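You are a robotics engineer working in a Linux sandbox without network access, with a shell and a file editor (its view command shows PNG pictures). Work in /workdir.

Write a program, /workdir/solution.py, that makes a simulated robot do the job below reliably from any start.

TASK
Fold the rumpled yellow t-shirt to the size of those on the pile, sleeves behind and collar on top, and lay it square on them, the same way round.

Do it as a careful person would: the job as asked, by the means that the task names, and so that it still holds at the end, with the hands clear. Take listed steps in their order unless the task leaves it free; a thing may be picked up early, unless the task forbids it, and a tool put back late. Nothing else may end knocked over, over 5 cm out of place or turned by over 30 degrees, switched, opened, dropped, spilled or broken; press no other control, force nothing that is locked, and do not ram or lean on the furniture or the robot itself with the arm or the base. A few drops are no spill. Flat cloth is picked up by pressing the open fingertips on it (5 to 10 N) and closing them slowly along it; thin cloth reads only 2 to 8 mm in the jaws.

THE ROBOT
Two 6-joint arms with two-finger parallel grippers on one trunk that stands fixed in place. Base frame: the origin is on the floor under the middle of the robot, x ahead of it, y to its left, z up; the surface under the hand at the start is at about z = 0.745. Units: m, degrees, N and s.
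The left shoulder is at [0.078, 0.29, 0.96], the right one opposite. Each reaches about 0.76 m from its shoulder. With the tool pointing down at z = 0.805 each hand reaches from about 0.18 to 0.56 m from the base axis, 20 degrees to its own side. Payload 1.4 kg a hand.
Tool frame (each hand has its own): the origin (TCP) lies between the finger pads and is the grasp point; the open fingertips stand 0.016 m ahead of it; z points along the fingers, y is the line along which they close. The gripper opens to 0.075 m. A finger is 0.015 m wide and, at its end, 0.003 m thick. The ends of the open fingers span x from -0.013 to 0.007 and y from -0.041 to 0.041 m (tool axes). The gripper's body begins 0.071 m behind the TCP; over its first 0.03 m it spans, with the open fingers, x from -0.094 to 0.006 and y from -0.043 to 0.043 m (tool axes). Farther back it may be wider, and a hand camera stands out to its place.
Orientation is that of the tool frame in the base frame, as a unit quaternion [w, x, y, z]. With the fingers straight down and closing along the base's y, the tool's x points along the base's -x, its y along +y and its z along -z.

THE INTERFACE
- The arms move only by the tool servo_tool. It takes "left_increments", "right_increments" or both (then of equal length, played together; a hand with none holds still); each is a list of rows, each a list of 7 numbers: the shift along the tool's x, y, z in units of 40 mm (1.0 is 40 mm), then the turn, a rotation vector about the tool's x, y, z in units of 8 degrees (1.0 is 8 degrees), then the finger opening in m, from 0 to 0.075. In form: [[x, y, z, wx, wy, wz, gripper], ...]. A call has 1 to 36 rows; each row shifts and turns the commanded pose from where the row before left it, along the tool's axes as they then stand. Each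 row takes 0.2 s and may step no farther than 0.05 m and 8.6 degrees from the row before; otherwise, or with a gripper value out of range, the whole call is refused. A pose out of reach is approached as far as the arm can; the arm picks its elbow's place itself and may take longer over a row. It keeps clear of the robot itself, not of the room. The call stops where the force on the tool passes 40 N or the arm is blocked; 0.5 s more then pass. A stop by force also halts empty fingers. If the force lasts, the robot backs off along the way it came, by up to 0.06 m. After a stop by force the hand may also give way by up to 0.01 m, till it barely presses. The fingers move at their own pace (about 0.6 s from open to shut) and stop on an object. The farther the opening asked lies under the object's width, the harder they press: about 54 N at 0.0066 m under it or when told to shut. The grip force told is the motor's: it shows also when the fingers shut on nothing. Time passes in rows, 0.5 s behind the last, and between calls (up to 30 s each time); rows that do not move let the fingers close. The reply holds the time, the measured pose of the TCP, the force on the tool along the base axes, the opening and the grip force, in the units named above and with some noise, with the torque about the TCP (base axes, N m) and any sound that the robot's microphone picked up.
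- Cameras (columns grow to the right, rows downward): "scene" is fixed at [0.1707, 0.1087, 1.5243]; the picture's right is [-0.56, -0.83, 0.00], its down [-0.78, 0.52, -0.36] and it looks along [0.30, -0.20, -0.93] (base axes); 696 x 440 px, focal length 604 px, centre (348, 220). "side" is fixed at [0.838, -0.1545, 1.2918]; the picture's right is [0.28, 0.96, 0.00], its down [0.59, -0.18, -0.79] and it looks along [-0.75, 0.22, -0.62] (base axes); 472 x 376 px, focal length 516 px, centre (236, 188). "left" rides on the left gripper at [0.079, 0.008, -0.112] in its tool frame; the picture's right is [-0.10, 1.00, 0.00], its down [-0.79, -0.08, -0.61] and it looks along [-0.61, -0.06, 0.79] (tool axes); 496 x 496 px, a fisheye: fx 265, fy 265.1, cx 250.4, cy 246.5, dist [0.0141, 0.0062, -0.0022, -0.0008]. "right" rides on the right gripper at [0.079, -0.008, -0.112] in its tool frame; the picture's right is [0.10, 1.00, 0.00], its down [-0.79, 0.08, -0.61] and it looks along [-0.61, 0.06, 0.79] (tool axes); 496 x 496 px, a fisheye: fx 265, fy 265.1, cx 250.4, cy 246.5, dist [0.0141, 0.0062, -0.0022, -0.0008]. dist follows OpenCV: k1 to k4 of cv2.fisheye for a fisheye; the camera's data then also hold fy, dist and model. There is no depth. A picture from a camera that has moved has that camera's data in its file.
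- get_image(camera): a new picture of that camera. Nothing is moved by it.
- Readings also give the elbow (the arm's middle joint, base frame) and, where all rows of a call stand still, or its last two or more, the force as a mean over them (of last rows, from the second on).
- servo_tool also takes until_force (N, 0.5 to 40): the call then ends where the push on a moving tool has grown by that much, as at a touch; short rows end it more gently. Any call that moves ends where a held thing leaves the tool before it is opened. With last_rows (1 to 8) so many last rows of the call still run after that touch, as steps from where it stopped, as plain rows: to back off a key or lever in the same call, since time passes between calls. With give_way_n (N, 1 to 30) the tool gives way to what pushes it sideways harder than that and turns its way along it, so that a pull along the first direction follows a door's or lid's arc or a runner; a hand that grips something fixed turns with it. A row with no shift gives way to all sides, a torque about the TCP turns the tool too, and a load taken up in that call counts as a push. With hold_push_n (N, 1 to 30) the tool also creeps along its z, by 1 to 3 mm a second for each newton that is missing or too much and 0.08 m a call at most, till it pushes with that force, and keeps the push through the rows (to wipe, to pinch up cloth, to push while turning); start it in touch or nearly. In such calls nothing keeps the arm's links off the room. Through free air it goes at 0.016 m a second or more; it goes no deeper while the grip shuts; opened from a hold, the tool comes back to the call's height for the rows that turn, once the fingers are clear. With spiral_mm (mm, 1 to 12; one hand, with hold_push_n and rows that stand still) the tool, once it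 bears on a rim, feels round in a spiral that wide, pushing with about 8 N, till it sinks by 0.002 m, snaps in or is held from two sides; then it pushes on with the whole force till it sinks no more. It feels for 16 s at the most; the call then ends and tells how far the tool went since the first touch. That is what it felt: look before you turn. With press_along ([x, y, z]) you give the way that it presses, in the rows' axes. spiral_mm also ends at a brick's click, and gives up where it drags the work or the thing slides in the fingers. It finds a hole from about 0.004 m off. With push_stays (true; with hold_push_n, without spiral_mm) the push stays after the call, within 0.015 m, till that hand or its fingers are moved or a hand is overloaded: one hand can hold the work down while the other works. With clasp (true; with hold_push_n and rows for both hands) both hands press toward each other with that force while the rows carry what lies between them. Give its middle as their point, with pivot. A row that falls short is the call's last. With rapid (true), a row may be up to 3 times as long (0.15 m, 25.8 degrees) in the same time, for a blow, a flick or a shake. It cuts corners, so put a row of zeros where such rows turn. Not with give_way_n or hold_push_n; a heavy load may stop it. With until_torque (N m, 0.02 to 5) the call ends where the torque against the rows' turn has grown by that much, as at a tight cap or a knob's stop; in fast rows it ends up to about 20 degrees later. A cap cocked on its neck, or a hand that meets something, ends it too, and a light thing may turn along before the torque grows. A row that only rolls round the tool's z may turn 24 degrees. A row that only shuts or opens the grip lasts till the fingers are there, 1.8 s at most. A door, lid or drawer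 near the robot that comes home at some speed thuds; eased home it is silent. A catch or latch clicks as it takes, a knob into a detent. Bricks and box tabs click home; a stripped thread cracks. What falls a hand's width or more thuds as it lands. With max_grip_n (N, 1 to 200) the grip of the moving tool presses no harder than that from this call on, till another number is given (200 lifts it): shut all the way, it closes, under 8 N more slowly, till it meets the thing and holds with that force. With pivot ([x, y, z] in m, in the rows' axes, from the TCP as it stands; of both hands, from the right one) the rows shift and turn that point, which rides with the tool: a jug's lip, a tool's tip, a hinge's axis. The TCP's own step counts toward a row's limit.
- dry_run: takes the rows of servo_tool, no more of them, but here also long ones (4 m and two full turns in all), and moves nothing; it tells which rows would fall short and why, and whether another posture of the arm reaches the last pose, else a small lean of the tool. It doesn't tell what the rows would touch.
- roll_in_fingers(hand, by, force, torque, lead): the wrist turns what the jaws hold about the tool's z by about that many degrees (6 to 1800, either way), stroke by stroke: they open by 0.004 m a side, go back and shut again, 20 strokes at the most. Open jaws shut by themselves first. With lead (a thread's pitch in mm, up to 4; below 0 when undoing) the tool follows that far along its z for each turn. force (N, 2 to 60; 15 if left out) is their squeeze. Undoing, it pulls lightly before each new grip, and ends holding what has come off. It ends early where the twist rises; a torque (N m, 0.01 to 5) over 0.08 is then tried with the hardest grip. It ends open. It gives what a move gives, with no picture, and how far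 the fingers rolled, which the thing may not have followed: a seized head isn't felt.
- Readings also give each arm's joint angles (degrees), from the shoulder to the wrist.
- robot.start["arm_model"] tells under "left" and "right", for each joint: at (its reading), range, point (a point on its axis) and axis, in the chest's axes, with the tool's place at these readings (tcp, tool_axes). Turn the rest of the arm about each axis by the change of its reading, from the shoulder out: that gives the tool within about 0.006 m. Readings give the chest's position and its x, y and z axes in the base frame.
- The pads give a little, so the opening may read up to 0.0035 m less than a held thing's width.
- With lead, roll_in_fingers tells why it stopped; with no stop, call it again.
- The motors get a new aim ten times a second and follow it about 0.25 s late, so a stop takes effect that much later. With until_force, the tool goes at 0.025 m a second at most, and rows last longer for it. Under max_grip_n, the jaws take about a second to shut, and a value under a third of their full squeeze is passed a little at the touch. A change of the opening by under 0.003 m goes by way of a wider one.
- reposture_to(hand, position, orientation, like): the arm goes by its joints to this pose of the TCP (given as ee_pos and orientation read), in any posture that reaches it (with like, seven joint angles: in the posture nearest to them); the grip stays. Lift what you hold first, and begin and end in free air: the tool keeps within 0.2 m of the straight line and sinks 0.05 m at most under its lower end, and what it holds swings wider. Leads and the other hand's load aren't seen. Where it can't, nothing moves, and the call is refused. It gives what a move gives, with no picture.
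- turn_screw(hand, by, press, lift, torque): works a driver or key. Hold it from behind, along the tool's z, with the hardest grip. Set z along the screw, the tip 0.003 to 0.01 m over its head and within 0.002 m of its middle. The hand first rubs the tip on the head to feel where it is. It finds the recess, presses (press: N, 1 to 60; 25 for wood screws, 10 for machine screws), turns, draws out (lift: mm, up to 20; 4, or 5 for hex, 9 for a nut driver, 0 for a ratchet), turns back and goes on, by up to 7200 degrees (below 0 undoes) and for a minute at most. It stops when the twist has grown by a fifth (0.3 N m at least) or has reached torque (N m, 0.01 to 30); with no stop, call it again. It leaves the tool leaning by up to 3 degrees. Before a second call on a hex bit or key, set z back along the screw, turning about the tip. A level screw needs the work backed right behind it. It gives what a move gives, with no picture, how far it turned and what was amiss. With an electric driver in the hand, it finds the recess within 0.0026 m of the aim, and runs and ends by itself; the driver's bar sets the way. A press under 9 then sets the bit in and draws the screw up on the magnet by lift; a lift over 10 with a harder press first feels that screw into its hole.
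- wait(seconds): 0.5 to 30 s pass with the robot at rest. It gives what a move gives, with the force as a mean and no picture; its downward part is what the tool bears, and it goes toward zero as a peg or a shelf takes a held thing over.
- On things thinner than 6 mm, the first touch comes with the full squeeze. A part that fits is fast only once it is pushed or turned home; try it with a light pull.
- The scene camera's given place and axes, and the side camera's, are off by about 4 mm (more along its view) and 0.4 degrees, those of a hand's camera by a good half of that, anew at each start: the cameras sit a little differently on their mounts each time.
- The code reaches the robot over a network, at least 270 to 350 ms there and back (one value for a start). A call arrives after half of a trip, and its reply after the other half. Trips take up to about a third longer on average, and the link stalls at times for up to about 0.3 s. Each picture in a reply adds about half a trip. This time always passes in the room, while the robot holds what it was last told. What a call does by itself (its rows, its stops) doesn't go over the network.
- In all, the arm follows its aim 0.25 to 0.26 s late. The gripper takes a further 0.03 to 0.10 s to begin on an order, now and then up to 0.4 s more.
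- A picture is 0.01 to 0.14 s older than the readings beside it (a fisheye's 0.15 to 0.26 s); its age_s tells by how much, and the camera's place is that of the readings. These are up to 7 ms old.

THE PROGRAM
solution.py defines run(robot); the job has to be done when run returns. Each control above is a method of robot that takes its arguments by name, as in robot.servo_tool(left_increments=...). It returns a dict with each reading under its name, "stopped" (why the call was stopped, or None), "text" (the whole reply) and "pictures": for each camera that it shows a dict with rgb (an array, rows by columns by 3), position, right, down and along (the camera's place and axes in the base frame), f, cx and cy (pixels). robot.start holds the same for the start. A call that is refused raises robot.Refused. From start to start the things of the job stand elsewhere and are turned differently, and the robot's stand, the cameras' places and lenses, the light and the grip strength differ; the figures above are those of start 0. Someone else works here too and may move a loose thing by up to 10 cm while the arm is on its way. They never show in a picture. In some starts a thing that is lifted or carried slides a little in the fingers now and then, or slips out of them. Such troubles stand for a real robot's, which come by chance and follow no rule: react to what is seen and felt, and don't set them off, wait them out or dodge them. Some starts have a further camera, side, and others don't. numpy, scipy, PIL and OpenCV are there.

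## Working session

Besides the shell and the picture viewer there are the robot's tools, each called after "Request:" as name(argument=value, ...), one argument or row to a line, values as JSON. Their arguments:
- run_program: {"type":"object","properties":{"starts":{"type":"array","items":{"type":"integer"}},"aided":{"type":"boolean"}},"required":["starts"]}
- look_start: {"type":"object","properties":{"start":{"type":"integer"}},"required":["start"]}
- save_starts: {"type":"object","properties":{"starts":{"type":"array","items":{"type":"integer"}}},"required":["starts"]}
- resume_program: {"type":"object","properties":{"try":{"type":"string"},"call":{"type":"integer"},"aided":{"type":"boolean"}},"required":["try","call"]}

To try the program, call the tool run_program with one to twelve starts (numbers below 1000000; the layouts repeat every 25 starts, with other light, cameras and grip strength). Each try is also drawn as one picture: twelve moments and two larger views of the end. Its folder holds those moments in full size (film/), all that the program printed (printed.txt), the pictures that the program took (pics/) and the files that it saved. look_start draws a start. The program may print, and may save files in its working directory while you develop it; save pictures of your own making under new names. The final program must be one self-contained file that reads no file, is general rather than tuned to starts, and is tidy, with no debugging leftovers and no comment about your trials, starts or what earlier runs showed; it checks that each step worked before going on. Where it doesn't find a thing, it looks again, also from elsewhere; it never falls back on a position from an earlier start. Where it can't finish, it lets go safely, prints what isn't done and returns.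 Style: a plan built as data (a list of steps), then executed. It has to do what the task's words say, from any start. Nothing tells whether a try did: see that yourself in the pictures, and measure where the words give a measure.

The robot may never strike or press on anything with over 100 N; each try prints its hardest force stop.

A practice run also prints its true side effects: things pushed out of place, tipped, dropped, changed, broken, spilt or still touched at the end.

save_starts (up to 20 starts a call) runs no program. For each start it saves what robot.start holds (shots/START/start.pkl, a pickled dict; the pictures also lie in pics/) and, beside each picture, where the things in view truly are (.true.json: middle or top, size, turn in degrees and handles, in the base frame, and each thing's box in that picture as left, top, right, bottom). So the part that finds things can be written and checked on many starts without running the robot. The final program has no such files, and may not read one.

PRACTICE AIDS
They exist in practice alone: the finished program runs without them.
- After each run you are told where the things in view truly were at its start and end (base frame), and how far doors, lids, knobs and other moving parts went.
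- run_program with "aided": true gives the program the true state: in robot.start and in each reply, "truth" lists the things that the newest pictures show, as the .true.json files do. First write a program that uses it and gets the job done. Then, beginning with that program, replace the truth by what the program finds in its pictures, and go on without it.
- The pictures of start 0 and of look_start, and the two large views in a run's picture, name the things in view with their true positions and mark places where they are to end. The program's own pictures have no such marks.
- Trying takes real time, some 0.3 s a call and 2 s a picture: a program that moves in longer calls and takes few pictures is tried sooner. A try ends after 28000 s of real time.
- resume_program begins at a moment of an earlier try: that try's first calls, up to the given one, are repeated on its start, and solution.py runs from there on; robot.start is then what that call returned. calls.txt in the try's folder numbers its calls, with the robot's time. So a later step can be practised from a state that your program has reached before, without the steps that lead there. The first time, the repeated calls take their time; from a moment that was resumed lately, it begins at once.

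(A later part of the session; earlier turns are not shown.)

```bash
cd /workdir; sed -n 1,330p dev/job.py
```

```text
from shirt import *
import dbg  #dbg

# ---------------------------------------------------------------- movements

SIDE = {"left": 1, "right": -1}
FAST = 0.10                 # metres a row in free air
PILE_TOP = TABLE + 0.042
PILE_SIZE = (0.184, 0.224)  # width and length of a folded shirt
FOLDED = folded_outline(*PILE_SIZE)
HEM_SPAN = 0.297            # between two hands that hold the hem's corners
HOLD = 0.068                # from the middle of the folded shirt to each hand that carries it
TIME_LIMIT = 900.0

PARK = {"left": To([0.17, 0.47, 1.02], tool(35, 15), 0.0), "right": To([0.17, -0.47, 1.02], tool(-35, 15), 0.0)}
LOOK = {"left": To([0.37, 0.37, 1.10], tool(-30, 22, -60), 0.0), "right": To([0.37, -0.16, 1.10], tool(30, 22, 60), 0.0)}
ASIDE = {"left": To([0.22, 0.40, 1.05], tool(20, 15, -50)), "right": To([0.22, -0.40, 1.05], tool(-20, 15, 50))}
OVER_PILE = [{**LOOK, "right": To([0.38, -0.27, 1.10], tool(15, 24, -100), 0.0)},
             {**LOOK, "right": To([0.38, -0.27, 1.10], tool(-15, 24, 100), 0.0)}]
SIGHTS = [
    LOOK,
    {"left": To([0.25, 0.26, 0.96], tool(-60, 15)), "right": To([0.30, -0.28, 0.96], tool(60, 15))},
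    {"left": To([0.55, 0.20, 0.92], tool(-15, 20, -30)), "right": To([0.53, -0.12, 0.92], tool(20, 20, 30))},
    {"left": To([0.36, 0.16, 0.96], tool(0, 10, 20)), "right": To([0.30, -0.08, 0.90], tool(10, 5, -10))},
]


@dataclass
class Grip:
    """How one hand is to pinch an edge."""
    edge: Edge
    heads: tuple            # the tool leans toward one of these headings, rather the first, and closes across it
    lean: float = 0.0       # degrees at least
    depth: float = 0.028    # how far into the cloth the pinch reaches
    opening: float = 0.04
    scoop: float = 0.0      # degrees by which the outer finger is tipped down
    z: float = TABLE


@dataclass
class Line:
    """Where the two hands stand: their middle, and the heading from the right one to the left."""
    middle: tuple
    head: float = 90.0

    def ends(self, width):
        return {h: np.array(self.middle) + s * width / 2 * direction(self.head) for h, s in SIDE.items()}


@dataclass
class Lay:
    """The shirt hangs from both hands at one line and is drawn out over the table to another."""
    hang: Line
    end: Line
    heads: tuple            # of the left and the right tool at the end


def tips_at(r, xy, z, grip=None):
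    return To(at(xy, z) - TIP * r[:, 2], r, grip)


def fingertips(arm):
    p, r = arm.pose()
    return p + TIP * r[:, 2]


def uncrossed(arms, left, right):
    """Whether each hand, at its place, keeps well to its own side of the other arm."""
    places = {"left": left, "right": right}
    for h, other in (HANDS, HANDS[::-1]):
        along, offset = places[other] - arms[other].base, places[h] - arms[other].base
        if offset @ along < along @ along and SIDE[h] * offset @ across(unit(along)) < 0.115:
            return False
    return True


def end_grip(edge, depth=0.016, z=TABLE):
    """A pinch across a tip of the cloth."""
    return Grip(edge, tuple(sorted((heading(edge.inward), heading(-edge.inward)), key=abs)), 0, depth, 0.05, z=z)


def corner_grip(edge, twist):
    """A pinch along the diagonal of one of the hem's corners."""
    return Grip(edge, (heading(edge.inward) + twist, heading(edge.inward) - twist), 12, 0.032, 0.045)


def tool_choices(arm, xy, heads, lean=0.0):
    """Tool axes that reach this place of the table with both fingertips level, the best first."""
    bearing, reach = arm.bearing(xy), arm.reach(xy)
    options, given = [], []
    for off in range(-112, 113, 4):
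        facing = np.cos(np.radians(off))
        pitches = [p for p in range(int(lean), 47) if reach + 0.043 * (facing - 1) - 0.0047 * p * facing < 0.457]
        off_trunk = abs(np.cos(np.radians(bearing + off))) <= np.interp(xy[0], [0.21, 0.29], [0.25, 1.0])
        if pitches and off_trunk:
            astray = min(abs(wrap(bearing + off - head)) + 25 * rank for rank, head in enumerate(heads))
            options.append((astray + 0.6 * pitches[0] + 0.12 * abs(off + 30 * SIDE[arm.name]), bearing + off, pitches[0]))
    for _, head, pitch in sorted(options):
        if all(abs(head - other) > 14 for other in given):
            to = tips_at(tool(head, pitch), xy, TABLE + 0.03)
            p, r = arm.true_chain(arm.posture(to.p, to.r))[:2]
            if np.linalg.norm(p - to.p) < 0.002 and np.linalg.norm(turn_between(r, to.r)) < 0.06:
                given.append(head)
                log('   axes', arm.name, np.round(xy, 3), 'wanted', np.round(wrap(np.array(heads))), 'got', round(head), pitch)  #dbg
                yield to.r


def best_tool(arm, xy, heads, lean=0.0):
    return next(tool_choices(arm, xy, heads, lean), tool(arm.bearing(xy), 46))


def hanging(arm, xy, z):
    """The hand holds something up high, its camera to the outside."""
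    pitch = np.interp(arm.reach(xy), [0.2, 0.7], [51, 85]) + (z - 1.2) * 100
    roll = np.interp(arm.reach(xy), [0.25, 0.4], [0, -60 * SIDE[arm.name]])
    return tips_at(tool(0.9 * arm.bearing(xy), min(pitch, 88), roll), xy, z)


def carrying(arms, frame, down, z, half):
    """Both hands hold one edge of the folded shirt, across the frame, leaning toward each other."""
    poses = {}
    for h, s in SIDE.items():
        xy = frame.place(s * half, down)
        bearing, reach = arms[h].bearing(xy), arms[h].reach(xy)
        head = np.clip(wrap(frame.head - s * 85 - bearing), *np.interp(reach, [0.42, 0.62], [100, 20]) * np.array([-1, 1])) + bearing
        pitch = np.interp(reach, [0.5, 0.7], [24, 51]) + (z - 0.8) * np.interp(reach, [0.3, 0.6], [-40, 60])
        forward = np.radians(np.interp(z, [0.8, 1.0], [0, 22]) * np.interp(reach, [0.35, 0.55], [1, 0]))
        poses[h] = tips_at(turn(forward * np.cross(at(direction(bearing), 0.0), UP)) @ tool(head, pitch), xy, z)
    return poses


def shake(poses, stroke):
    down = Leg({h: To(np.array(to.p) - stroke * UP) for h, to in poses.items()}, 0.14)
    return [down, Leg(poses, 0.14)] * 2


def pinch_legs(arms, grips, axes):
    """Come down astride the edge, press on it and close along the table."""
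    stages = [{} for _ in range(5)]
    for h, grip in grips.items():
        way = at(grip.edge.inward, 0.0)
        r = turn(np.radians(grip.scoop) * np.cross(way, UP)) @ axes[h]
        span, slant = grip.opening * abs(r[:, 1] @ way), grip.opening / 2 * abs(r[2, 1]) * UP
        touch = at(grip.edge.xy, grip.z) + (grip.depth - span / 2) * way + slant - TIP * r[:, 2]
        sink = np.interp(arms[h].reach(touch), [0.22, 0.55], [0.007, 0.014])
        # A pressing arm gives way outward from its shoulder, so the push is aimed back by as much.
        pressed = touch - sink * UP - 0.75 * sink * at(direction(arms[h].bearing(touch)), 0.0)
        poses = [To(touch + 0.07 * UP, r, grip.opening), To(touch + 0.06 * UP, r), To(touch + 0.012 * UP, r),
                 To(pressed, r), To(pressed + 0.25 * span * way - slant + 0.001 * UP, r, 0.0)]
        for stage, pose in zip(stages, poses):
            stage[h] = pose
    return [Leg(stages[0], FAST), Leg(stages[1]), Leg(stages[2]), Leg(stages[3], rows=3), Leg(stages[4], rows=4)]


def release_legs(ends, z, sweep, opening=0.035, lead=0.008):
    """Let go at each hand's (axes, place, way), stroke the freed end flat along the way, and rise."""
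    def stage(along, height, grip=None):
        return {h: tips_at(r, xy + (lead + along) * way, z + height, grip) for h, (r, xy, way) in ends.items()}

    return [Leg(stage(0.0, 0.004, opening), rows=3), Leg(stage(sweep, 0.002), 0.02), Leg(stage(sweep + 0.006, 0.075))]


def fold_legs(arms, ends, height, z, sweep):
    """Carry what is pinched over in an arc to each hand's (axes, place), and let it go there."""
    starts = {h: (arms[h].aim()[1], fingertips(arms[h])[:2]) for h in ends}
    legs, count = [], 6 if height < 0.1 else 8
    for share in np.arange(1, count + 1) / count:
        along = 0.3 * (1 - np.cos(np.pi * share)) + 0.4 * share
        level = TABLE + (z - TABLE) * share + height * np.sin(np.pi * share)
        legs.append(Leg({h: tips_at(turn(share * turn_between(r, ends[h][0])) @ r, xy + (ends[h][1] - xy) * along, level)
                         for h, (r, xy) in starts.items()}, 0.035))
    return legs + release_legs({h: (r, xy, unit(xy - starts[h][1])) for h, (r, xy) in ends.items()}, z, sweep)


# ---------------------------------------------------------------- the job

class Unfinished(Exception):
    """The job cannot be brought to its end."""


class Job:
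    def __init__(self, robot):
        self.body = Body(robot)
        self.arms, self.move = self.body.arms, self.body.move
        self.grain = self.pile = self.views = self.mask = self.frame = self.package = None
        self.moves = [None]     # the unfolding moves made so far
        self.put_down = {}      # where each hand let go at the end of the last one
        self.missed = []        # where pinches have failed since then

    # ---- looking

    def hand_view(self, hand, z):
        """A hand camera's view, set right by the grain of the table where that shows."""
        picture = self.body.picture(hand)
        found = match_grain(View(picture), self.grain, 1.4)
        return View(moved(picture, found[0]) if found else picture, z)

    def survey(self, z=TABLE + 0.003):
        """Find the shirt, from all three cameras; if it doesn't show, from elsewhere."""
        for sight in [LOOK, *OVER_PILE, *SIGHTS[1:]]:
            self.move(Leg(sight, FAST), Leg({}, rows=2))
            self.views = [View(self.body.picture("scene"), z)] + [self.hand_view(h, z) for h in HANDS]
            self.mask = shirt_mask(self.views)
            dbg.truth(); save('survey', dbg.draw(self.views, self.mask)); dbg.state(self)  #dbg
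            if area(self.mask) > 0.008:
                return
        raise Unfinished("the yellow shirt is nowhere to be seen")

    def calibrate(self):
        """Learn how the arms truly stand, by matching the table's grain between the cameras."""
        self.move(Leg(PARK, FAST))
        self.grain = View(self.body.picture("scene")).grain()
        learnt = dict.fromkeys(HANDS, 0)
        for sight in SIGHTS:
            self.move(Leg(sight, FAST), Leg({}, rows=2))
            for h, arm in self.arms.items():
                view = View(self.body.picture(h))
                found = match_grain(view, self.grain, 3.5 if learnt[h] else 8.4)
                if found:
                    learnt[h] += arm.learn(view.picture["position"], *found)
        for h in HANDS:
            if not learnt[h]:
                print(f"The {h} arm could not be calibrated and goes by its readings.")

    def look_at_pile(self, z, sights=OVER_PILE):
        views = []
        for sight in sights:
            self.move(Leg(sight, FAST), Leg({}, rows=2))
            views.append(self.hand_view("right", z))
        return views

    def find_pile(self):
        for sights in (OVER_PILE, SIGHTS):
            views = self.look_at_pile(PILE_TOP - 0.007, sights)
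            share, frame = fit_pile(views, FOLDED)
            log('pile', share, frame, ST.get('pile')); save('pile', dbg.draw(views, fill(frame.place(*FOLDED.T)) if frame else None))  #dbg
            if share > 0.8:
                self.pile = frame
                return
        raise Unfinished("the pile is nowhere to be seen")

    # ---- holding

    def holds(self, hand):
        return self.arms[hand].grip < 0.001 and self.arms[hand].width > 0.0008

    def reach_for(self, grips):
        """The legs that make these pinches; None if the arms cannot."""
        choices = {h: tool_choices(self.arms[h], g.edge.xy + g.depth / 2 * g.edge.inward, g.heads, g.lean)
                   for h, g in grips.items()}
        axes, short = {}, list(grips)
        # A dry run goes by the fingers as they stand.
        if any(self.arms[h].grip < g.opening for h, g in grips.items()):
            self.move(Leg({h: To(grip=g.opening + 0.006) for h, g in grips.items()}, rows=2))
        for _ in range(6):
            axes.update({h: next(choices[h], None) for h in short if h in grips})
            if any(r is None for r in axes.values()):
                break
            legs = pinch_legs(self.arms, grips, axes)
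            short = self.body.falling_short(*legs)
            if not short:
                return legs
        return None

    def pinch(self, grips, legs=None):
        """Take hold; a hand that comes up empty tries again a little deeper in the cloth."""
        for _ in range(3):
            legs = legs or self.reach_for(grips)
            if not legs:
                raise Trouble("the place to pinch is out of reach")
            try:
                self.move(*legs)
                grips = {h: replace(g, depth=g.depth + 0.012) for h, g in grips.items() if not self.holds(h)}
            except Trouble as trouble:
                print(f"A pinch was cut short: {trouble}")
            if not grips:
                return
            log('REPINCH', list(grips))  #dbg
            self.rise(grips)
            legs = None
        raise Trouble("the fingers did not get hold of the cloth")

    def rise(self, hands):
        """Open these hands where they are, and lift them off."""
        self.move(Leg({h: To(self.arms[h].pose()[0] + 0.008 * UP, grip=0.045) for h in hands}, rows=3),
                  Leg({h: To(self.arms[h].pose()[0] + 0.12 * UP) for h in hands}))
        self.body.settle()

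    def carry(self, *legs):
        """Move with cloth in hand, and make sure that it is still there."""
        hands = [h for h in HANDS if self.holds(h)]
        self.move(*legs)
        if not all(self.holds(h) for h in hands):
            raise Trouble("the cloth slipped out of the fingers")

    def let_go(self):
        """Put down whatever the hands hold, and bring them into free air: together, or else one by one."""
        for hands in (HANDS, HANDS[:1], HANDS[1:], HANDS[:1], HANDS):
            try:
                low = [h for h in hands if fingertips(self.arms[h])[2] < PILE_TOP + 0.06]
                if low:
                    self.rise(low)
                self.body.settle()
                if any(self.holds(h) for h in hands):
                    places = Line((0.40, 0.15)).ends(0.26)
                    self.move(Leg({h: hanging(self.arms[h], places[h], 1.2) for h in hands}, 0.07),
                              Leg({h: tips_at(tool(0, 15), places[h], TABLE + 0.05) for h in hands}, 0.06),
                              Leg({h: To(grip=0.05) for h in hands}))
                self.move(Leg({h: LOOK[h] for h in hands}, 0.07))
                if hands == HANDS:
                    return
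            except Trouble as trouble:
                print(f"While letting go: {trouble}")

    # ---- unfolding

    def room(self):
        """How far to the left the work has to move to keep off the pile."""
        return float(np.clip(self.pile.place(*FOLDED.T)[:, 1].max() + 0.14, 0.0, 0.10))

    def course(self, name, width):
        shift = self.room()
        if name == "away":
            return Lay(Line((0.21, 0.145 + shift)), Line((0.633, 0.048 + 0.5 * shift), 76), (-45, 35))
        if name == "aside":
            return Lay(Line((0.49, 0.25), 28), Line((0.42, 0.02), 2), (-55, 90))
        y = max(0.14, width / 2 - 0.10) + shift
        return Lay(Line((0.69, y - 0.03)), Line((0.29, y)), (-92, 92))

    def hem_moves(self, corners, face_up):
```

```bash
cd /workdir; sed -n 330,660p dev/job.py; cat dev/dbg.py; cat solution.py
```

```text
    def hem_moves(self, corners, face_up):
        """Ways to lay the shirt down by its hem: face down and away, or else aside, so as to change hands."""
        if len(corners) == 2:
            for name, (left, right) in (("away", corners[::1 if face_up else -1]), ("aside", corners[::-1 if face_up else 1])):
                if uncrossed(self.arms, left.xy, right.xy) and not name == self.moves[-1] == "aside":
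                    twist = 90 if face_up == (name == "aside") else -90
                    yield name, {"left": corner_grip(left, twist), "right": corner_grip(right, -twist)}

    def pair_moves(self, name, a, b):
        """Ways to spread the shirt between two of its ends."""
        for left, right in sorted([(a, b), (b, a)], key=lambda pair: -pair[0].xy[1]):
            if uncrossed(self.arms, left.xy, right.xy) and np.linalg.norm(a.xy - b.xy) > 0.17:
                yield name, {"left": end_grip(left), "right": end_grip(right)}

    def free_ends(self):
        """The hem's corners and the cuffs, where the shirt lies open enough to tell them."""
        if area(self.mask) < 0.074:
            return {}
        flat, frame = fit_outline(self.mask, OUTLINE)
        share, lie = max((flat + 0.03, Lie(frame, 0.0, 1.0)), fit_folded(self.mask), key=lambda fit: fit[0])
        ends = free_ends(self.mask, lie) if share > 0.86 else {}
        log('   fit', round(share, 2), round(area(self.mask), 3), round(lie.frame.head), round(lie.way), round(lie.offset, 2), {k: e.xy.round(3).tolist() for k, e in ends.items()}, round(area(print_mask(self.views)) * 1e4))  #dbg
        return ends

    def known_moves(self, ends):
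        """The moves that the ends which could be told apart allow."""
        if ("hem", 1) in ends and ("hem", -1) in ends:
            corners = hem_corners(self.mask, ends["hem", 1].xy, ends["hem", -1].xy)
            yield from self.hem_moves(corners, area(print_mask(self.views)) > 0.0004)
        if ("cuff", 1) in ends and ("cuff", -1) in ends:
            yield from self.pair_moves("cuffs", ends["cuff", 1], ends["cuff", -1])
        sides = [(ends["hem", sign], ends["cuff", sign]) for sign in (1, -1) if ("hem", sign) in ends and ("cuff", sign) in ends]
        # Laid down by the right hand, the hem comes to lie where both hands can take it.
        for hand in HANDS[::-1]:
            for hem, cuff in sides:
                yield from (move for move in self.pair_moves("side", hem, cuff) if move[1][hand].edge is hem)

    def blind_moves(self, outer):
        """Two-handed moves by the outline alone: what hung lowest in the last move is mostly a true corner."""
        cells = cells_of(self.mask)
        if len(self.put_down) == 2:
            a, b = self.put_down.values()
            apex = max(outer, key=lambda tip: abs((tip.xy - a) @ across(b - a)))
            held = [max(outer, key=lambda tip: tip.xy @ way) for way in (a - b, b - a)]
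            for end in sorted(held, key=lambda tip: len(around(cells, tip.xy, 0.05))):
                yield from self.pair_moves("apex", apex, end)
        elif self.put_down:
            a, b = max(combinations(outer, 2), key=lambda pair: np.linalg.norm(pair[0].xy - pair[1].xy))
            log('   string', round(np.linalg.norm(a.xy - b.xy), 3))  #dbg
            if np.linalg.norm(a.xy - b.xy) > 0.39:
                yield from self.pair_moves("ends", a, b)

    def unfolding_moves(self):
        """What could be done with the shirt as it lies, by name and grips, the most useful first."""
        last, outer, ends = self.moves[-1], tips(self.mask), {}
        if last == "aside":
            yield from self.hem_moves(hem_corners(self.mask, *self.put_down.values()), True)
        if "string" in self.moves[-10:] or len(self.moves) < 10:
            ends = self.free_ends()
            known = list(self.known_moves(ends))
            yield from (move for move in known if move[0] != last)
            if self.moves[-3:] != ["apex"] * 3:
                yield from self.blind_moves(outer)
            yield from (move for move in known if move[0] == last)
        middle = cells_of(self.mask).mean(0)
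        origin = np.mean(list(self.put_down.values()) or [middle], 0)
        outer.sort(key=lambda tip: -np.linalg.norm(tip.xy - origin))
        heap = np.linalg.norm(outer[0].xy - middle) < 0.11
        for hand in HANDS:
            for tip in [*ends.values(), *outer[:10]]:
                on_pile = fill(self.pile.place(*FOLDED.T))[tuple(to_cell(tip.xy + 0.02 * tip.inward).astype(int)[::-1])]
                yield "string", {hand: end_grip(tip, 0.022 if heap else 0.016, PILE_TOP if on_pile else TABLE)}

    def string_out(self, hand):
        """Shake the shirt out from the one hand that holds it, and draw it out along the table."""
        other, shift = HANDS[hand == "left"], self.room()
        top, end = np.array([0.52, -0.08 + shift]), np.array([0.32, 0.42 + shift] if hand == "left" else [0.38, 0.15])
        high = {hand: To(at(top, 1.28), tool(self.arms[hand].bearing(top), 88))}
        r, way = tool(self.arms[hand].bearing(end) * 0.5, 5), unit(end - top)
        self.carry(Leg({hand: To(self.arms[hand].pose()[0] + 0.10 * UP), other: ASIDE[other]}, 0.07), Leg(high, 0.07),
                   *shake(high, 0.08), Leg({hand: tips_at(r, end - 0.05 * way, TABLE + 0.07)}, 0.06),
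                   Leg({hand: tips_at(r, end, TABLE + 0.02)}))
        self.move(*release_legs({hand: (r, end, way)}, TABLE + 0.02, 0.012, 0.05))
        self.put_down = {hand: end}
        return "string"

    def span(self):
        return float(np.linalg.norm(fingertips(self.arms["left"]) - fingertips(self.arms["right"])))

    def held(self, line, width, z):
        return {h: hanging(self.arms[h], xy, z) for h, xy in line.ends(width).items()}

    def stretch(self, line, z):
        """Lift the shirt and draw the hands apart till it holds them back; the width that it has between them."""
        legs = [Leg({h: To(self.arms[h].pose()[0] + 0.08 * UP) for h in HANDS}, 0.06)]
        for width in np.arange(max(self.span() + 0.035, 0.2), 0.60, 0.04):
            self.carry(*legs, Leg(self.held(line, width, z), 0.07))
            legs, short = [], width - self.span()
            log('   stretch', round(width, 3), round(short, 3))  #dbg
            if short > 0.02:
                return min(self.span() - 0.25 * short, 0.50)
        return 0.50

    def lay(self, name):
        """Shake the shirt out between both hands, and lay it down; the name of the move that it has become."""
        middle = Line((0.47, 0.13))
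        width = self.stretch(middle, 1.24)
        if width < 0.23:
            self.move(Leg({"right": To(grip=0.05)}, rows=2))
            return self.string_out("left")
        if name in ("away", "aside") and abs(width - HEM_SPAN) > 0.05:
            name = "ends"
        lay, level = self.course(name, width), TABLE + np.interp(width, [0.35, 0.42], [0.42, 0.37])
        log('   LAY', name, round(width, 3))  #dbg
        ends = lay.end.ends(width - 0.012)
        back = across(direction(lay.end.head))
        back *= np.sign(back @ np.subtract(lay.hang.middle, lay.end.middle))
        inward = {h: unit(back - s * direction(lay.end.head)) for h, s in SIDE.items()}
        axes = {h: best_tool(self.arms[h], ends[h] - 0.02 * back, (head,), 10) for h, head in zip(HANDS, lay.heads)}
        high, clear = self.held(middle, width, 1.24), 0.09 if name == "away" else 0.025
        self.carry(Leg(high), *shake(high, 0.06), Leg(self.held(lay.hang, width, level + clear), 0.05), Leg({}, rows=2))
        if name == "away": dbg.peek(self, 'hung', ('scene', 'side'))  #dbg
        self.move(Leg(self.held(replace(lay.hang, middle=lay.hang.middle - 0.015 * back), width, level - 0.01)),
                  Leg({h: tips_at(axes[h], xy + 0.07 * back, TABLE + 0.03) for h, xy in lay.end.ends(width).items()}, 0.05),
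                  Leg({h: tips_at(axes[h], ends[h], TABLE + 0.012) for h in HANDS}, 0.025),
                  *release_legs({h: (axes[h], ends[h], unit(-back - inward[h])) for h in HANDS}, TABLE + 0.012, 0.02))
        self.put_down = {h: ends[h] - 0.025 * inward[h] for h in HANDS}
        return name

    def lies_ready(self):
        """Whether the shirt's body lies flat and face down, its collar toward the robot."""
        if area(self.mask) < 0.11:
            return False
        share, f = fit_outline(self.mask, OUTLINE)
        wanted, self.frame = fill(f.place(*OUTLINE.T)), f
        chest, skirt = (overlap(self.mask & part, wanted & part) for part in (f.patch(0.14, -0.08, 0.23), f.patch(0.3, 0.23, 0.5)))
        log('   flat', round(share, 3), round(chest, 3), round(skirt, 3), round(area(self.mask), 3), f, round(area(print_mask(self.views)) * 1e4))  #dbg
        return (share > 0.86 and chest > 0.95 and skirt > 0.92 and area(print_mask(self.views)) < 0.0004
                and abs(wrap(f.head - 165)) < 14 and f.top[0] > 0.195 and self.arms["right"].reach(f.place(0.07, LENGTH)) < 0.655)

    def lay_out(self):
        self.survey()
        while not self.lies_ready():
            if self.body.time > TIME_LIMIT:
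                raise Unfinished("the shirt did not come to lie flat in time")
            for name, grips in self.unfolding_moves():
                log('MOVE?', name, {h: g.edge.xy.round(3).tolist() for h, g in grips.items()})  #dbg
                places = [grip.edge.xy for grip in grips.values()]
                legs = all(np.linalg.norm(xy - old) > 0.02 for xy in places for old in self.missed) and self.reach_for(grips)
                if legs:
                    break
            else:
                raise Unfinished("no end of the shirt can be reached")
            self.missed = self.missed[-2:] + places
            self.pinch(grips, legs)
            self.missed, self.put_down = [], {}
            self.moves.append("dropped")
            self.moves[-1] = self.string_out(*grips) if name == "string" else self.lay(name)
            self.survey()
        self.moves.append("folded")
        self.put_down = {}

    # ---- folding; the shirt's collar is toward the robot, so each hand works at the side opposite in sign

    def measure(self, size, z, least, failure):
        """Look at the shirt, and make sure that it lies folded to about this size."""
        self.survey(z)
        package = fit_package(self.mask, self.frame, size)
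        log('   PKG', package)  #dbg
        if package.share < least or max(abs(package.width - size[0]), abs(package.length - size[1])) > 0.04:
            raise Trouble(failure)
        self.frame = package.frame
        return package

    def fold_in(self, hand, edge, inward, side, down, height, z, sweep):
        """Pinch this hand's edge of the shirt and turn it over, to so far from the middle and from the collar."""
        f = self.frame
        self.pinch({hand: Grip(Edge(edge, inward), (f.head + 180,))})
        to = f.place(-SIDE[hand] * side, down)
        axes = best_tool(self.arms[hand], to + 0.03 * inward, (f.head + 180,))
        self.move(*fold_legs(self.arms, {hand: (axes, to)}, height, z, sweep), Leg({hand: LOOK[hand]}, FAST))

    def fold_sleeves(self):
        f = self.frame
        for h, s in SIDE.items():
            edge = rim(self.mask, f.place(0.0, 0.132), -s * f.left)
            out = abs(f.measure(edge)[0]) - PILE_SIZE[0] / 2
            log('   sleeve', round(out + PILE_SIZE[0] / 2, 3))  #dbg
            self.fold_in(h, edge, s * f.left, PILE_SIZE[0] / 2 - out + 0.019, 0.135, 0.55 * out + 0.01, TABLE + 0.017 - 0.003 * s, 0.05)
        self.survey(TABLE + 0.012)
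        chest = f.patch(0.3, -0.05, 0.21)
        share = overlap(self.mask & chest, fill(f.place(*FOLDED.T)) & chest)
        log('   chest', round(share, 3))  #dbg
        if share < 0.8:
            raise Trouble("the sleeves did not stay folded in")

    def hem_corner(self, hand, side):
        f, s = self.frame, SIDE[hand]
        corner = tip_near(self.mask, f.place(-s * side, LENGTH - 0.005), unit(f.up + s * f.left))
        if not corner:
            raise Trouble("a corner of the hem is not where it should be")
        return corner

    def fold_hem_corners(self):
        f = self.frame
        for attempt in range(2):
            edges = {h: rim(self.mask, f.place(0.0, f.measure(self.hem_corner(h, 0.12).xy)[1] - 0.025), -s * f.left)
                     for h, s in SIDE.items()}
            log('   corner', {h: np.round(f.measure(e), 3) for h, e in edges.items()})  #dbg
            wide = [h for h in HANDS if abs(f.measure(edges[h])[0]) > 0.106 + 0.004 * attempt]
            for h in wide:
                side = np.interp(abs(f.measure(edges[h])[0]), [0.10, 0.135], [0.085, 0.046])
                self.fold_in(h, edges[h], SIDE[h] * f.left, side, LENGTH - 0.019, 0.04, TABLE + 0.012, 0.03)
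            if wide:
                self.survey(TABLE + 0.014)
        strip = fit_package(self.mask, f, (PILE_SIZE[0], LENGTH))
        log('   PKG', strip)  #dbg
        if strip.share < 0.85:
            raise Trouble("the hem's corners did not stay folded in")
        self.frame = strip.frame

    def fold_in_half(self):
        f = self.frame
        self.pinch({h: Grip(self.hem_corner(h, 0.088), (f.head + 180 - s * 45,), 25, 0.036, 0.048) for h, s in SIDE.items()})
        half = self.span() / 2 + 0.002
        log('   half', half)  #dbg
        ends = {h: (tool(f.head + 180 - s * 100, 32), f.place(-s * half, 0.048 + ST.get('short', 0.026))) for h, s in SIDE.items()}
        self.move(*fold_legs(self.arms, ends, 0.125, TABLE + 0.024, 0.028))
        self.package = self.measure(PILE_SIZE, TABLE + 0.018, 0.8, "the shirt did not stay folded in half")

    def collar_grips(self):
        f = self.frame
        return {h: Grip(Edge(rim(self.mask, f.place(-s * HOLD, 0.1), f.up), -f.up), (f.head + 180 - s * 90,), 24, ST.get('depth', 0.064), 0.075, 5)
                for h, s in SIDE.items()}

    def slide_out(self):
        """Press on the folded shirt, and slide it a little way from the trunk."""
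        f = self.frame

        def over(down, z):
            return {h: tips_at(tool(f.head + 180 - s * 90, 24), f.place(-s * HOLD, down), z, 0.05) for h, s in SIDE.items()}

        self.move(Leg(over(0.14, TABLE + 0.10), FAST), Leg(over(0.14, TABLE + 0.002), 0.025), Leg(over(0.19, TABLE + 0.002), 0.015),
                  Leg(over(0.19, TABLE + 0.10)))
        self.package = self.measure(PILE_SIZE, TABLE + 0.018, 0.8, "the shirt came undone in sliding")

    def stack(self):
        """Lift the folded shirt by its collar end, and turn it over onto the pile."""
        legs = self.reach_for(self.collar_grips())
        if not legs:
            self.slide_out()
        self.pinch(self.collar_grips(), legs)
        dbg.peek(self, 'grip', HANDS)  #dbg
        length = self.package.length
        turned = Frame(self.frame.place(0.0, length), wrap(self.frame.head + 180))

        def over(frame, down, z):
            return carrying(self.arms, frame, down, z, HOLD + 0.002)

        self.carry(Leg(over(turned, length - 0.08, 0.86)), Leg(over(turned, 0.07, 0.96)), Leg(over(turned, 0.07, 1.05)))
        dbg.peek(self, 'hang', ('side', 'left'))  #dbg
        g, last = self.pile, ST.get('last', 0.058)
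        self.carry(Leg(over(g, 0.17, 1.05)), Leg(over(g, 0.235, 1.02), 0.02), Leg({}, rows=2))
        end = over(g, last, PILE_TOP + 0.018)
        legs = release_legs({h: (end[h].r, g.place(s * (HOLD + 0.002), last), g.up) for h, s in SIDE.items()},
                            PILE_TOP + ST.get('sweepz', 0.012), 0.05, 0.045, 0.027)
        self.carry(Leg(over(g, 0.235, PILE_TOP + 0.17), 0.02), Leg(over(g, last + 0.04, PILE_TOP + 0.052), 0.025), Leg(end, 0.02))
        dbg.peek(self, 'down', ('side', 'right'))  #dbg
        self.move(legs[0])  #dbg
        dbg.peek(self, 'open', ('side', 'right')); legs = legs[1:]  #dbg
        self.move(*legs)

    def check(self):
        """Measure the shirt against the pile."""
        views = self.look_at_pile(PILE_TOP + 0.016)
        mask = shirt_mask(views)
        save('end', dbg.draw(views, mask, self.pile.place(*FOLDED.T))); save('end_right', views[0].picture['rgb']); dbg.truth()  #dbg
        self.move(Leg(PARK, FAST))
        dbg.peek(self, 'end', ('scene', 'side'))  #dbg
        side, down = self.pile.measure(cells_of(mask))
        log('END', np.percentile(side, [0.3, 99.7]).round(3), np.percentile(down, [0.3, 99.7]).round(3), fit_package(mask, self.pile, PILE_SIZE), self.pile)  #dbg


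@dataclass
class Step:
    """One step of the plan, and the step to go back to if it goes wrong."""
    what: str
    do: object
    fall_back: object = None


PLAN = [
    Step("calibrate the arms", Job.calibrate),
    Step("find the pile", Job.find_pile),
    Step("lay the shirt out flat, face down", Job.lay_out),
    Step("fold the sleeves in", Job.fold_sleeves, Job.lay_out),
    Step("fold the hem's corners in", Job.fold_hem_corners, Job.lay_out),
    Step("fold the hem up to the collar", Job.fold_in_half, Job.lay_out),
    Step("look at the pile again", Job.find_pile),
    Step("turn the shirt over onto the pile", Job.stack, Job.lay_out),
    Step("check the result", Job.check, Job.lay_out),
]


def run(robot, job=None, index=0):
    job = job or Job(robot)
    while index < len(PLAN):
        step = PLAN[index]
        log('STEP', step.what, job.body.time)  #dbg
        try:
            if job.body.time > TIME_LIMIT + 200:
                raise Unfinished("the time is up")
            step.do(job)
            index += 1
        except (Trouble, robot.Refused) as trouble:
            print(f"Could not {step.what}: {trouble}. Trying again.")
            log('TROUBLE', trouble)  #dbg
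            job.let_go()
            if step.fall_back and ST.get('once'): return  #dbg
            if step.fall_back:
                index = [other.do for other in PLAN].index(step.fall_back)
        except Unfinished as reason:
            job.let_go()
            print(f"Stopped, as {reason}. Not done: " + "; ".join(other.what for other in PLAN[index:]) + ".")
            return
    print("The shirt lies folded on the pile.")
import time,pickle,os,re
import numpy as np,cv2
T0=time.time(); ST={'t':0,'n':0,'truth':None,'calls':0,'on':os.getcwd().startswith('/workdir/runs')}
def log(*a):
    if ST['on']:
        with open('log.txt','a') as f: print(*a,file=f)
    elif ST.get('verbose',True): print(*a)
def start_number():
    m=re.search(r'start(\d+)',os.getcwd()); return int(m.group(1)) if m else 0
def save(name,rgb):
    ST['n']+=1
    if ST['on']: cv2.imwrite(f'd{ST["n"]:03d}_{name}.jpg',np.ascontiguousarray(rgb[...,::-1]),[1,92])
    log('saved',ST['n'],name)
def keep(body,reply,plan=None,picture=None,camera=None):
    ST['calls']+=1
    for t in reply.get('truth',[]) or []:
        if 'yellow' in t['name']: ST['truth']=t
        if 'red' in t['name']: ST['pile']=t
    if plan is not None:
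        s=f"#{ST['calls']} [{time.time()-T0:.0f}s cpu{time.process_time():.1f} t={reply['time_s']}] n={len(plan)}"
        for h in plan[-1]:
            a=body.arms[h]; p=a.pose()[0]
            s+=f" | {h[0]} {p.round(3).tolist()} e{((p-a.aim()[0])*1000).round().astype(int).tolist()} F{a.force.round().astype(int).tolist()} w{a.width*1000:.1f}"
        log(s)
        ex=[x for x in reply['text'].split('\n') if not x.startswith(('left_','right_','time_s','chest','left joints','right joints','stops so far'))]
        if ex: log('   TXT',ex)
    else:
        if ST['on']: pickle.dump(dict(camera=camera,picture=picture,truth=ST['truth'],angles={h:a.angles for h,a in body.arms.items()},errors={h:a.errors for h,a in body.arms.items()},width={h:a.width for h,a in body.arms.items()}),open(f"p{ST['calls']:03d}.pkl",'wb'))
        log(f"#{ST['calls']} pic {camera}")
def truth():
    t=ST['truth']
    if t: log('   truth',t['own_corners'],'neck',t['neck'],'open',t['lies_open'],'top',t['top_z'])
    return t

def restore(body_cls,robot,src,call):
    b=body_cls.__new__(body_cls); b.robot=robot
    b.arms,ST['truth'],ST['pile']=pickle.load(open(f'/workdir/runs/{src}/s{call:03d}.pkl','rb')); ST['calls']=call
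    return b

def draw(views, mask=None, marks=()):
    from core import SHAPE,morph,to_cell
    num = np.zeros(SHAPE+(3,), np.float32); den = np.zeros(SHAPE, np.float32)+1e-9
    for v in views:
        w = ((0.001/np.maximum(v.blur, 0.001))**4*v.inside*np.where(morph(v.yellow|v.wood|v.red, cv2.MORPH_CLOSE, 0.016), 1, 1e-4)).astype(np.float32)
        num += w[..., None]*v.rgb; den += w
    im = (num/den[..., None]).astype(np.uint8)
    if mask is not None:
        cv2.drawContours(im, cv2.findContours(morph(mask,cv2.MORPH_DILATE,0.002).astype(np.uint8), cv2.RETR_EXTERNAL, cv2.CHAIN_APPROX_NONE)[0], -1, (0, 255, 255), 1)
    t = ST['truth']
    if t:
        for i, c in enumerate(t['own_corners']+[t['neck']]):
            cv2.circle(im, tuple(int(v) for v in to_cell(c)), 2, [(255,0,0),(255,0,0),(0,0,255),(0,0,255),(255,0,255)][i], -1)
    for m in marks: cv2.drawMarker(im, tuple(int(v) for v in to_cell(m)), (0,255,0), cv2.MARKER_CROSS, 9)
    return im
def peek(job,name,cams=('side',)):
    for cam in cams:
        if cam in job.body.robot.start['pictures'] or cam!='side': save(name+'_'+cam, job.body.picture(cam)['rgb'])
    truth()
def state(job):
    """everything needed to go on from this call"""
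    if ST['on']:
        d={k:v for k,v in vars(job).items() if k not in('body','arms','move','views','package')}
        d['arms']={h:vars(a) for h,a in job.arms.items()}; d['time']=job.body.time; d['pics']=[(v.picture,v.z) for v in job.views or []]
        d['frame']=job.frame and (job.frame.top,job.frame.head); d['pile']=job.pile and (job.pile.top,job.pile.head)
        pickle.dump((d,ST['truth'],ST.get('pile')),open(f"j{ST['calls']:03d}.pkl",'wb')); log('STATE',ST['calls'])
def revive(job_cls,robot,src,call):
    import core,shirt
    d,ST['truth'],ST['pile']=pickle.load(open(f'/workdir/runs/{src}/j{call:03d}.pkl','rb')); ST['calls']=call
    b=core.Body.__new__(core.Body); b.robot=robot; b.adrift=set(); b.time=d.pop('time'); b.arms={}
    for h,v in d.pop('arms').items():
        b.arms[h]=core.Arm.__new__(core.Arm); vars(b.arms[h]).update(v)
    j=job_cls.__new__(job_cls); j.views=[core.View(*p) for p in d.pop('pics')]; vars(j).update(d)
    j.frame=j.frame and shirt.Frame(*j.frame); j.pile=j.pile and shirt.Frame(*j.pile)
    j.body=b; j.arms=b.arms; j.move=b.move
    return j
import sys,os
sys.path.insert(0,'/workdir/dev')
import job,dbg
def run(robot):
    dbg.ST.update(once=True)
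    job.TIME_LIMIT=330
    job.run(robot)
```

```bash
cd /workdir; cp dev/job.py dev/job_v4.py; grep -n "STATE\|PKG\|sleeve\|STEP" runs/026_start84/log.txt runs/026_start77/log.txt runs/027_start104/log.txt runs/027_start106/log.txt | cut -c1-220; cat dev/fake.py dev/ft.py dev/fin.py dev/mont.py dev/lg.sh; ls runs | tail -30
```

```text
runs/026_start84/log.txt:1:STEP calibrate the arms 0.0
runs/026_start84/log.txt:32:STEP find the pile 19.3
runs/026_start84/log.txt:42:STEP lay the shirt out flat, face down 28.1
runs/026_start84/log.txt:51:STATE 22
runs/026_start84/log.txt:67:STATE 31
runs/026_start84/log.txt:92:STATE 45
runs/026_start84/log.txt:119:STATE 57
runs/026_start84/log.txt:142:STATE 67
runs/026_start84/log.txt:168:STATE 78
runs/026_start84/log.txt:170:STEP fold the sleeves in 168.2
runs/026_start84/log.txt:191:STATE 90
runs/026_start84/log.txt:193:STEP fold the hem's corners in 197.7
runs/026_start84/log.txt:216:STATE 102
runs/026_start84/log.txt:218:STEP fold the hem up to the collar 223.9
runs/026_start84/log.txt:239:STATE 112
runs/026_start84/log.txt:241:STEP look at the pile again 241.9
runs/026_start84/log.txt:251:STEP turn the shirt over onto the pile 252.8
runs/026_start84/log.txt:277:STEP check the result 277.8
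runs/026_start77/log.txt:1:STEP calibrate the arms 0.0
runs/026_start77/log.txt:32:STEP find the pile 19.2
runs/026_start77/log.txt:42:STEP lay the shirt out flat, face down 29.1
runs/026_start77/log.txt:51:STATE 22
runs/026_start77/log.txt:67:STATE 31
runs/026_start77/log.txt:92:STATE 42
runs/026_start77/log.txt:117:STATE 53
runs/026_start77/log.txt:143:STATE 64
runs/026_start77/log.txt:145:STEP fold the sleeves in 144.6
runs/026_start77/log.txt:166:STATE 76
runs/026_start77/log.txt:168:STEP fold the hem's corners in 172.7
runs/026_start77/log.txt:191:STATE 88
runs/026_start77/log.txt:193:STEP fold the hem up to the collar 201.0
runs/026_start77/log.txt:214:STATE 98
runs/026_start77/log.txt:216:STEP look at the pile again 220.3
runs/026_start77/log.txt:226:STEP turn the shirt over onto the pile 231.7
runs/026_start77/log.txt:252:STEP check the result 256.8
runs/027_start104/log.txt:1:STEP calibrate the arms 0.0
runs/027_start104/log.txt:32:STEP find the pile 19.0
runs/027_start104/log.txt:42:STEP lay the shirt out flat, face down 28.5
runs/027_start104/log.txt:51:STATE 22
runs/027_start104/log.txt:67:STATE 31
runs/027_start104/log.txt:92:STATE 42
runs/027_start104/log.txt:124:STATE 58
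runs/027_start104/log.txt:154:STATE 69
runs/027_start104/log.txt:185:STATE 82
runs/027_start104/log.txt:187:STEP fold the sleeves in 177.6
runs/027_start104/log.txt:188:   sleeve 0.2
runs/027_start104/log.txt:195:   sleeve 0.172
runs/027_start104/log.txt:210:STATE 94
runs/027_start104/log.txt:212:STEP fold the hem's corners in 206.4
runs/027_start104/log.txt:234:STATE 106
runs/027_start104/log.txt:236:   PKG Package(frame=Frame(top=array([0.24395712, 0.13442364]), head=np.float64(166.3991386177605)), width=np.float64(0.19114464112620685), length=np.float64(0.4228800789629154), share=np.fl
runs/027_start104/log.txt:237:STEP fold the hem up to the collar 232.9
runs/027_start104/log.txt:253:STATE 114
runs/027_start104/log.txt:254:   PKG Package(frame=Frame(top=array([0.2599749, 0.1388508]), head=np.float64(164.43200626028909)), width=np.float64(0.21054172261888948), length=np.float64(0.22209299828671353), share=np.fl
runs/027_start104/log.txt:255:STEP look at the pile again 250.7
runs/027_start104/log.txt:265:STEP turn the shirt over onto the pile 260.9
runs/027_start104/log.txt:296:STEP check the result 287.1
runs/027_start106/log.txt:1:STEP calibrate the arms 0.0
runs/027_start106/log.txt:32:STEP find the pile 18.4
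runs/027_start106/log.txt:42:STEP lay the shirt out flat, face down 27.7
runs/027_start106/log.txt:51:STATE 22
runs/027_start106/log.txt:67:STATE 31
runs/027_start106/log.txt:84:STATE 40
runs/027_start106/log.txt:109:STATE 51
runs/027_start106/log.txt:141:STATE 65
runs/027_start106/log.txt:143:STEP fold the sleeves in 135.9
runs/027_start106/log.txt:144:   sleeve 0.145
runs/027_start106/log.txt:151:   sleeve 0.181
runs/027_start106/log.txt:166:STATE 77
runs/027_start106/log.txt:168:STEP fold the hem's corners in 163.6
runs/027_start106/log.txt:190:STATE 89
runs/027_start106/log.txt:192:   PKG Package(frame=Frame(top=array([0.25804281, 0.13444685]), head=np.float64(170.37199413613416)), width=np.float64(0.17561969655344936), length=np.float64(0.4276464542203813), share=np.f
runs/027_start106/log.txt:193:STEP fold the hem up to the collar 189.9
runs/027_start106/log.txt:209:STATE 97
runs/027_start106/log.txt:210:   PKG Package(frame=Frame(top=array([0.26822582, 0.13039527]), head=np.float64(171.52163890747028)), width=np.float64(0.1917101886730007), length=np.float64(0.21657307848402968), share=np.f
runs/027_start106/log.txt:211:STEP look at the pile again 207.1
runs/027_start106/log.txt:221:STEP turn the shirt over onto the pile 217.5
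runs/027_start106/log.txt:252:STEP check the result 243.0
"""kinematic stand-in for the robot: checks rows and reach offline"""
import pickle,numpy as np
from core import *
import core
class Refused(Exception): pass
class Fake:
    Refused=Refused
    def __init__(s,st=0):
        s.start=pickle.load(open(f'/workdir/shots/{st}/start.pkl','rb')); s.state=dict(s.start); s.t=0
        s.arms={h:Arm(h,s.start) for h in HANDS}
        for a in s.arms.values(): a.low-=a.MARGIN; a.high+=a.MARGIN
        s.trace=[]
    def servo_tool(s,rapid=False,**k):
        n=0;txt=''
        tr={}
        for h in HANDS:
            rows=k.get(h+'_increments')
            if not rows: continue
            assert 1<=len(rows)<=36; n=len(rows); a=s.arms[h]; p,R=a.command; tr[h]=[]
            for r in rows:
                assert np.linalg.norm(r[:3])*0.04<=0.05*(3 if rapid else 1) and np.linalg.norm(r[3:6])*8<=8.6*(3 if rapid else 1) and 0<=r[6]<=0.075
                p=p+R@np.array(r[:3])*0.04; R=R@turn(np.radians(np.array(r[3:6])*8))
                q0=a.goal; a.goal=a.solve(p,R,a.goal,60); pp,RR=a.chain(a.goal)[:2]
                if np.linalg.norm(pp-p)>0.002 or np.linalg.norm(turn_between(R,RR))>0.02: txt+=f'{h} out of reach {p}\n'
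                if np.abs(a.goal-q0).max()>0.5 and not rapid: print('  fast joint',h,np.degrees(a.goal-q0).round())
                tr[h].append(a.goal)
            a.command=(p,R); x,y,z,w=Rotation.from_matrix(R).as_quat(); q=np.degrees(a.goal)
            s.state.update({h+'_ee_pos':list(p),h+'_orientation':[w,x,y,z],h+'_joint angles':[q[0],q[1],0,*q[2:]],h+'_gripper_width':max(rows[-1][6],0.004)})
        for i in range(n): s.trace.append({h:(tr[h][i] if h in tr else s.arms[h].goal) for h in HANDS})
        s.t+=0.2*n+0.85; s.state.update(time_s=round(s.t,1),text=txt,stopped=None)
        return s.state
    def get_image(s,camera):
        s.t+=0.45
        return {'pictures':{camera:s.start['pictures'].get(camera)}}
    def dry_run(s,**k):
        s.t+=0.33; return {'text':'every row is in reach'}
import sys
from fake import *
import dbg,pickle,job,time
from job import *
import glob
seq=[pickle.load(open(f,'rb'))[0]['pics'] for f in sorted(glob.glob('/workdir/runs/026_start84/j*.pkl'))]
f=Fake(34)
def survey(self,z=TABLE+0.003):
    self.move(Leg(LOOK,FAST),Leg({},rows=2))
    ps=seq.pop(0) if len(seq)>1 else seq[0]; self.views=[View(p,z) for p,_ in ps]; self.mask=shirt_mask(self.views)
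def find_pile(self): self.pile=Frame(np.array([0.545,-0.29]),-5.0)
def check(self): self.move(Leg(OVER_PILE[0],FAST),Leg(OVER_PILE[1],FAST),Leg(PARK,FAST)); self.slide_out()
Job.survey=survey
for s in PLAN:
    if s.do==Job.find_pile: s.do=find_pile
    if s.do==Job.check: s.do=check
dbg.peek=lambda *a:None
ST['once']=True
run(f,None,1)
"""fin.py run start...: strip, package, end of each try"""
import sys,os,pickle,re,glob
from job import *
from zoom import fine
run=sys.argv[1]; rows=[]; N=int(os.environ.get('N',380))
def view(d,k,c,half,z):
    p=pickle.load(open(f'{d}/p{k:03d}.pkl','rb')); box=(c[0]-half,c[0]+half,c[1]-half,c[1]+half); res=2*half/N
    im=cv2.resize(fine(p['picture'],box,res,z),(N,N)); t=p['truth']
    if t:
        for i,q in enumerate(t['own_corners']+[t['neck']]):
            cv2.circle(im,(int((box[3]-q[1])/res),int((box[1]-q[0])/res)),2,[(255,0,0),(255,0,0),(0,0,255),(0,0,255),(255,0,255)][i],-1)
    cv2.putText(im,f"{d.split('start')[-1]}:{k}",(3,14),0,0.45,(0,255,0),1); return im
for s in sys.argv[2:]:
    d=f'/workdir/runs/{run}_start{s}'; L=open(d+'/log.txt').read()
    def after(step,cam):
        i=L.rfind('STEP '+step)
        m=i>=0 and re.search(r'#(\d+) pic '+cam+r'\n(?:   grain.*\n)?(?!saved \d+ (?:grip|hang|above))',L[i:])
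        return m and int(m.group(1))
    row=[]
    i=L.rfind('STEP fold the sleeves'); m=re.findall(r'#(\d+) pic left',L[:i])
    pile=re.findall(r'pile [\d.]+ Frame\(top=array\(\[ *([-\d.]+), *([-\d.]+) *\]\), head=np.float64\(([-\d.]+)',L)
    ims=[(int(m[-1]) if m and i>0 else None,(0.44,0.1),0.27,0.75),(after("fold the hem's",'left'),(0.44,0.1),0.27,0.755),(after('fold the hem up','left'),(0.34,0.13),0.16,0.765)]
    if pile:
        x,y,h=map(float,pile[-1]); c=np.array([x,y])-0.112*direction(h)
        i=L.rfind('STEP check'); ks=re.findall(r'#(\d+) pic (?:right|scene)',L[i:]) if i>0 else []
        ims+=[(int(k),c,0.16,0.805) for k in ks[-2:]]
    row=[view(d,*a) if a[0] else np.zeros((N,N,3),np.uint8) for a in ims]
    rows.append(np.hstack(row+[np.zeros((N,N,3),np.uint8)]*(5-len(row))))
cv2.imwrite('/workdir/pics/v.jpg',np.vstack(rows)[...,::-1],[1,92])
import pickle,sys,cv2,numpy as np
def tile(ims,cols,w,h):
    rows=(len(ims)+cols-1)//cols
    o=np.zeros((rows*h,cols*w,3),np.uint8)
    for i,im in enumerate(ims):
        s=min(w/im.shape[1],h/im.shape[0])
        r=cv2.resize(im,None,fx=s,fy=s,interpolation=cv2.INTER_AREA if s<1 else cv2.INTER_CUBIC)[:h,:w]
        o[i//cols*h:i//cols*h+r.shape[0],i%cols*w:i%cols*w+r.shape[1]]=r
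    return o
if __name__=='__main__':
  for cam in ['scene','right','left']:
    ims=[]
    for i in range(12):
        s=pickle.load(open(f'shots/{i}/start.pkl','rb'))
        im=s['pictures'][cam]['rgb'][...,::-1].copy()
        cv2.putText(im,str(i),(5,25),0,1,(0,255,0),2)
        ims.append(im)
        if cam=='scene':
            print(i,{c:(p['rgb'].shape,np.round(p['position'],2).tolist(),p['f']) for c,p in s['pictures'].items() if c in('scene','side')})
    cv2.imwrite(f'dev/m_{cam}.png',tile(ims,4,480,360 if cam=='scene' else 480))
#!/bin/bash
run=$1; shift
for s in "$@"; do echo "=== $s"; grep -E "MOVE\?|LAY|fit |flat |TROUBLE|TXT|string|REPINCH|saved|END|half|PKG|sleeve |chest|corner \{" runs/${run}_start$s/log.txt | grep -v STEP | sed -e 's/np.float64//g' -e 's/saved \([0-9]*\) \(.*\)/[\1]/' -e 's/Frame(top=array//' -e 's/\(\.[0-9][0-9][0-9]\)[0-9]*/\1/g' -e "s/'//g" | cut -c1-${W:-150} | tr '\n' ' ' | sed -e 's/ \[\([0-9]*\)\] /\n[\1] /g' -e 's/  */ /g'; echo; done
018_start0
019_start25
019_start26
019_start27
019_start30
019_start31
019_start32
020_start0
021_start26
022_start26
022_start53
022_start54
022_start58
022_start59
022_start60
023_start54
024_start54
025_start54
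026_start75
026_start77
026_start80
026_start82
026_start84
026_start86
027_start100
027_start101
027_start103
027_start104
027_start106
027_start107
```

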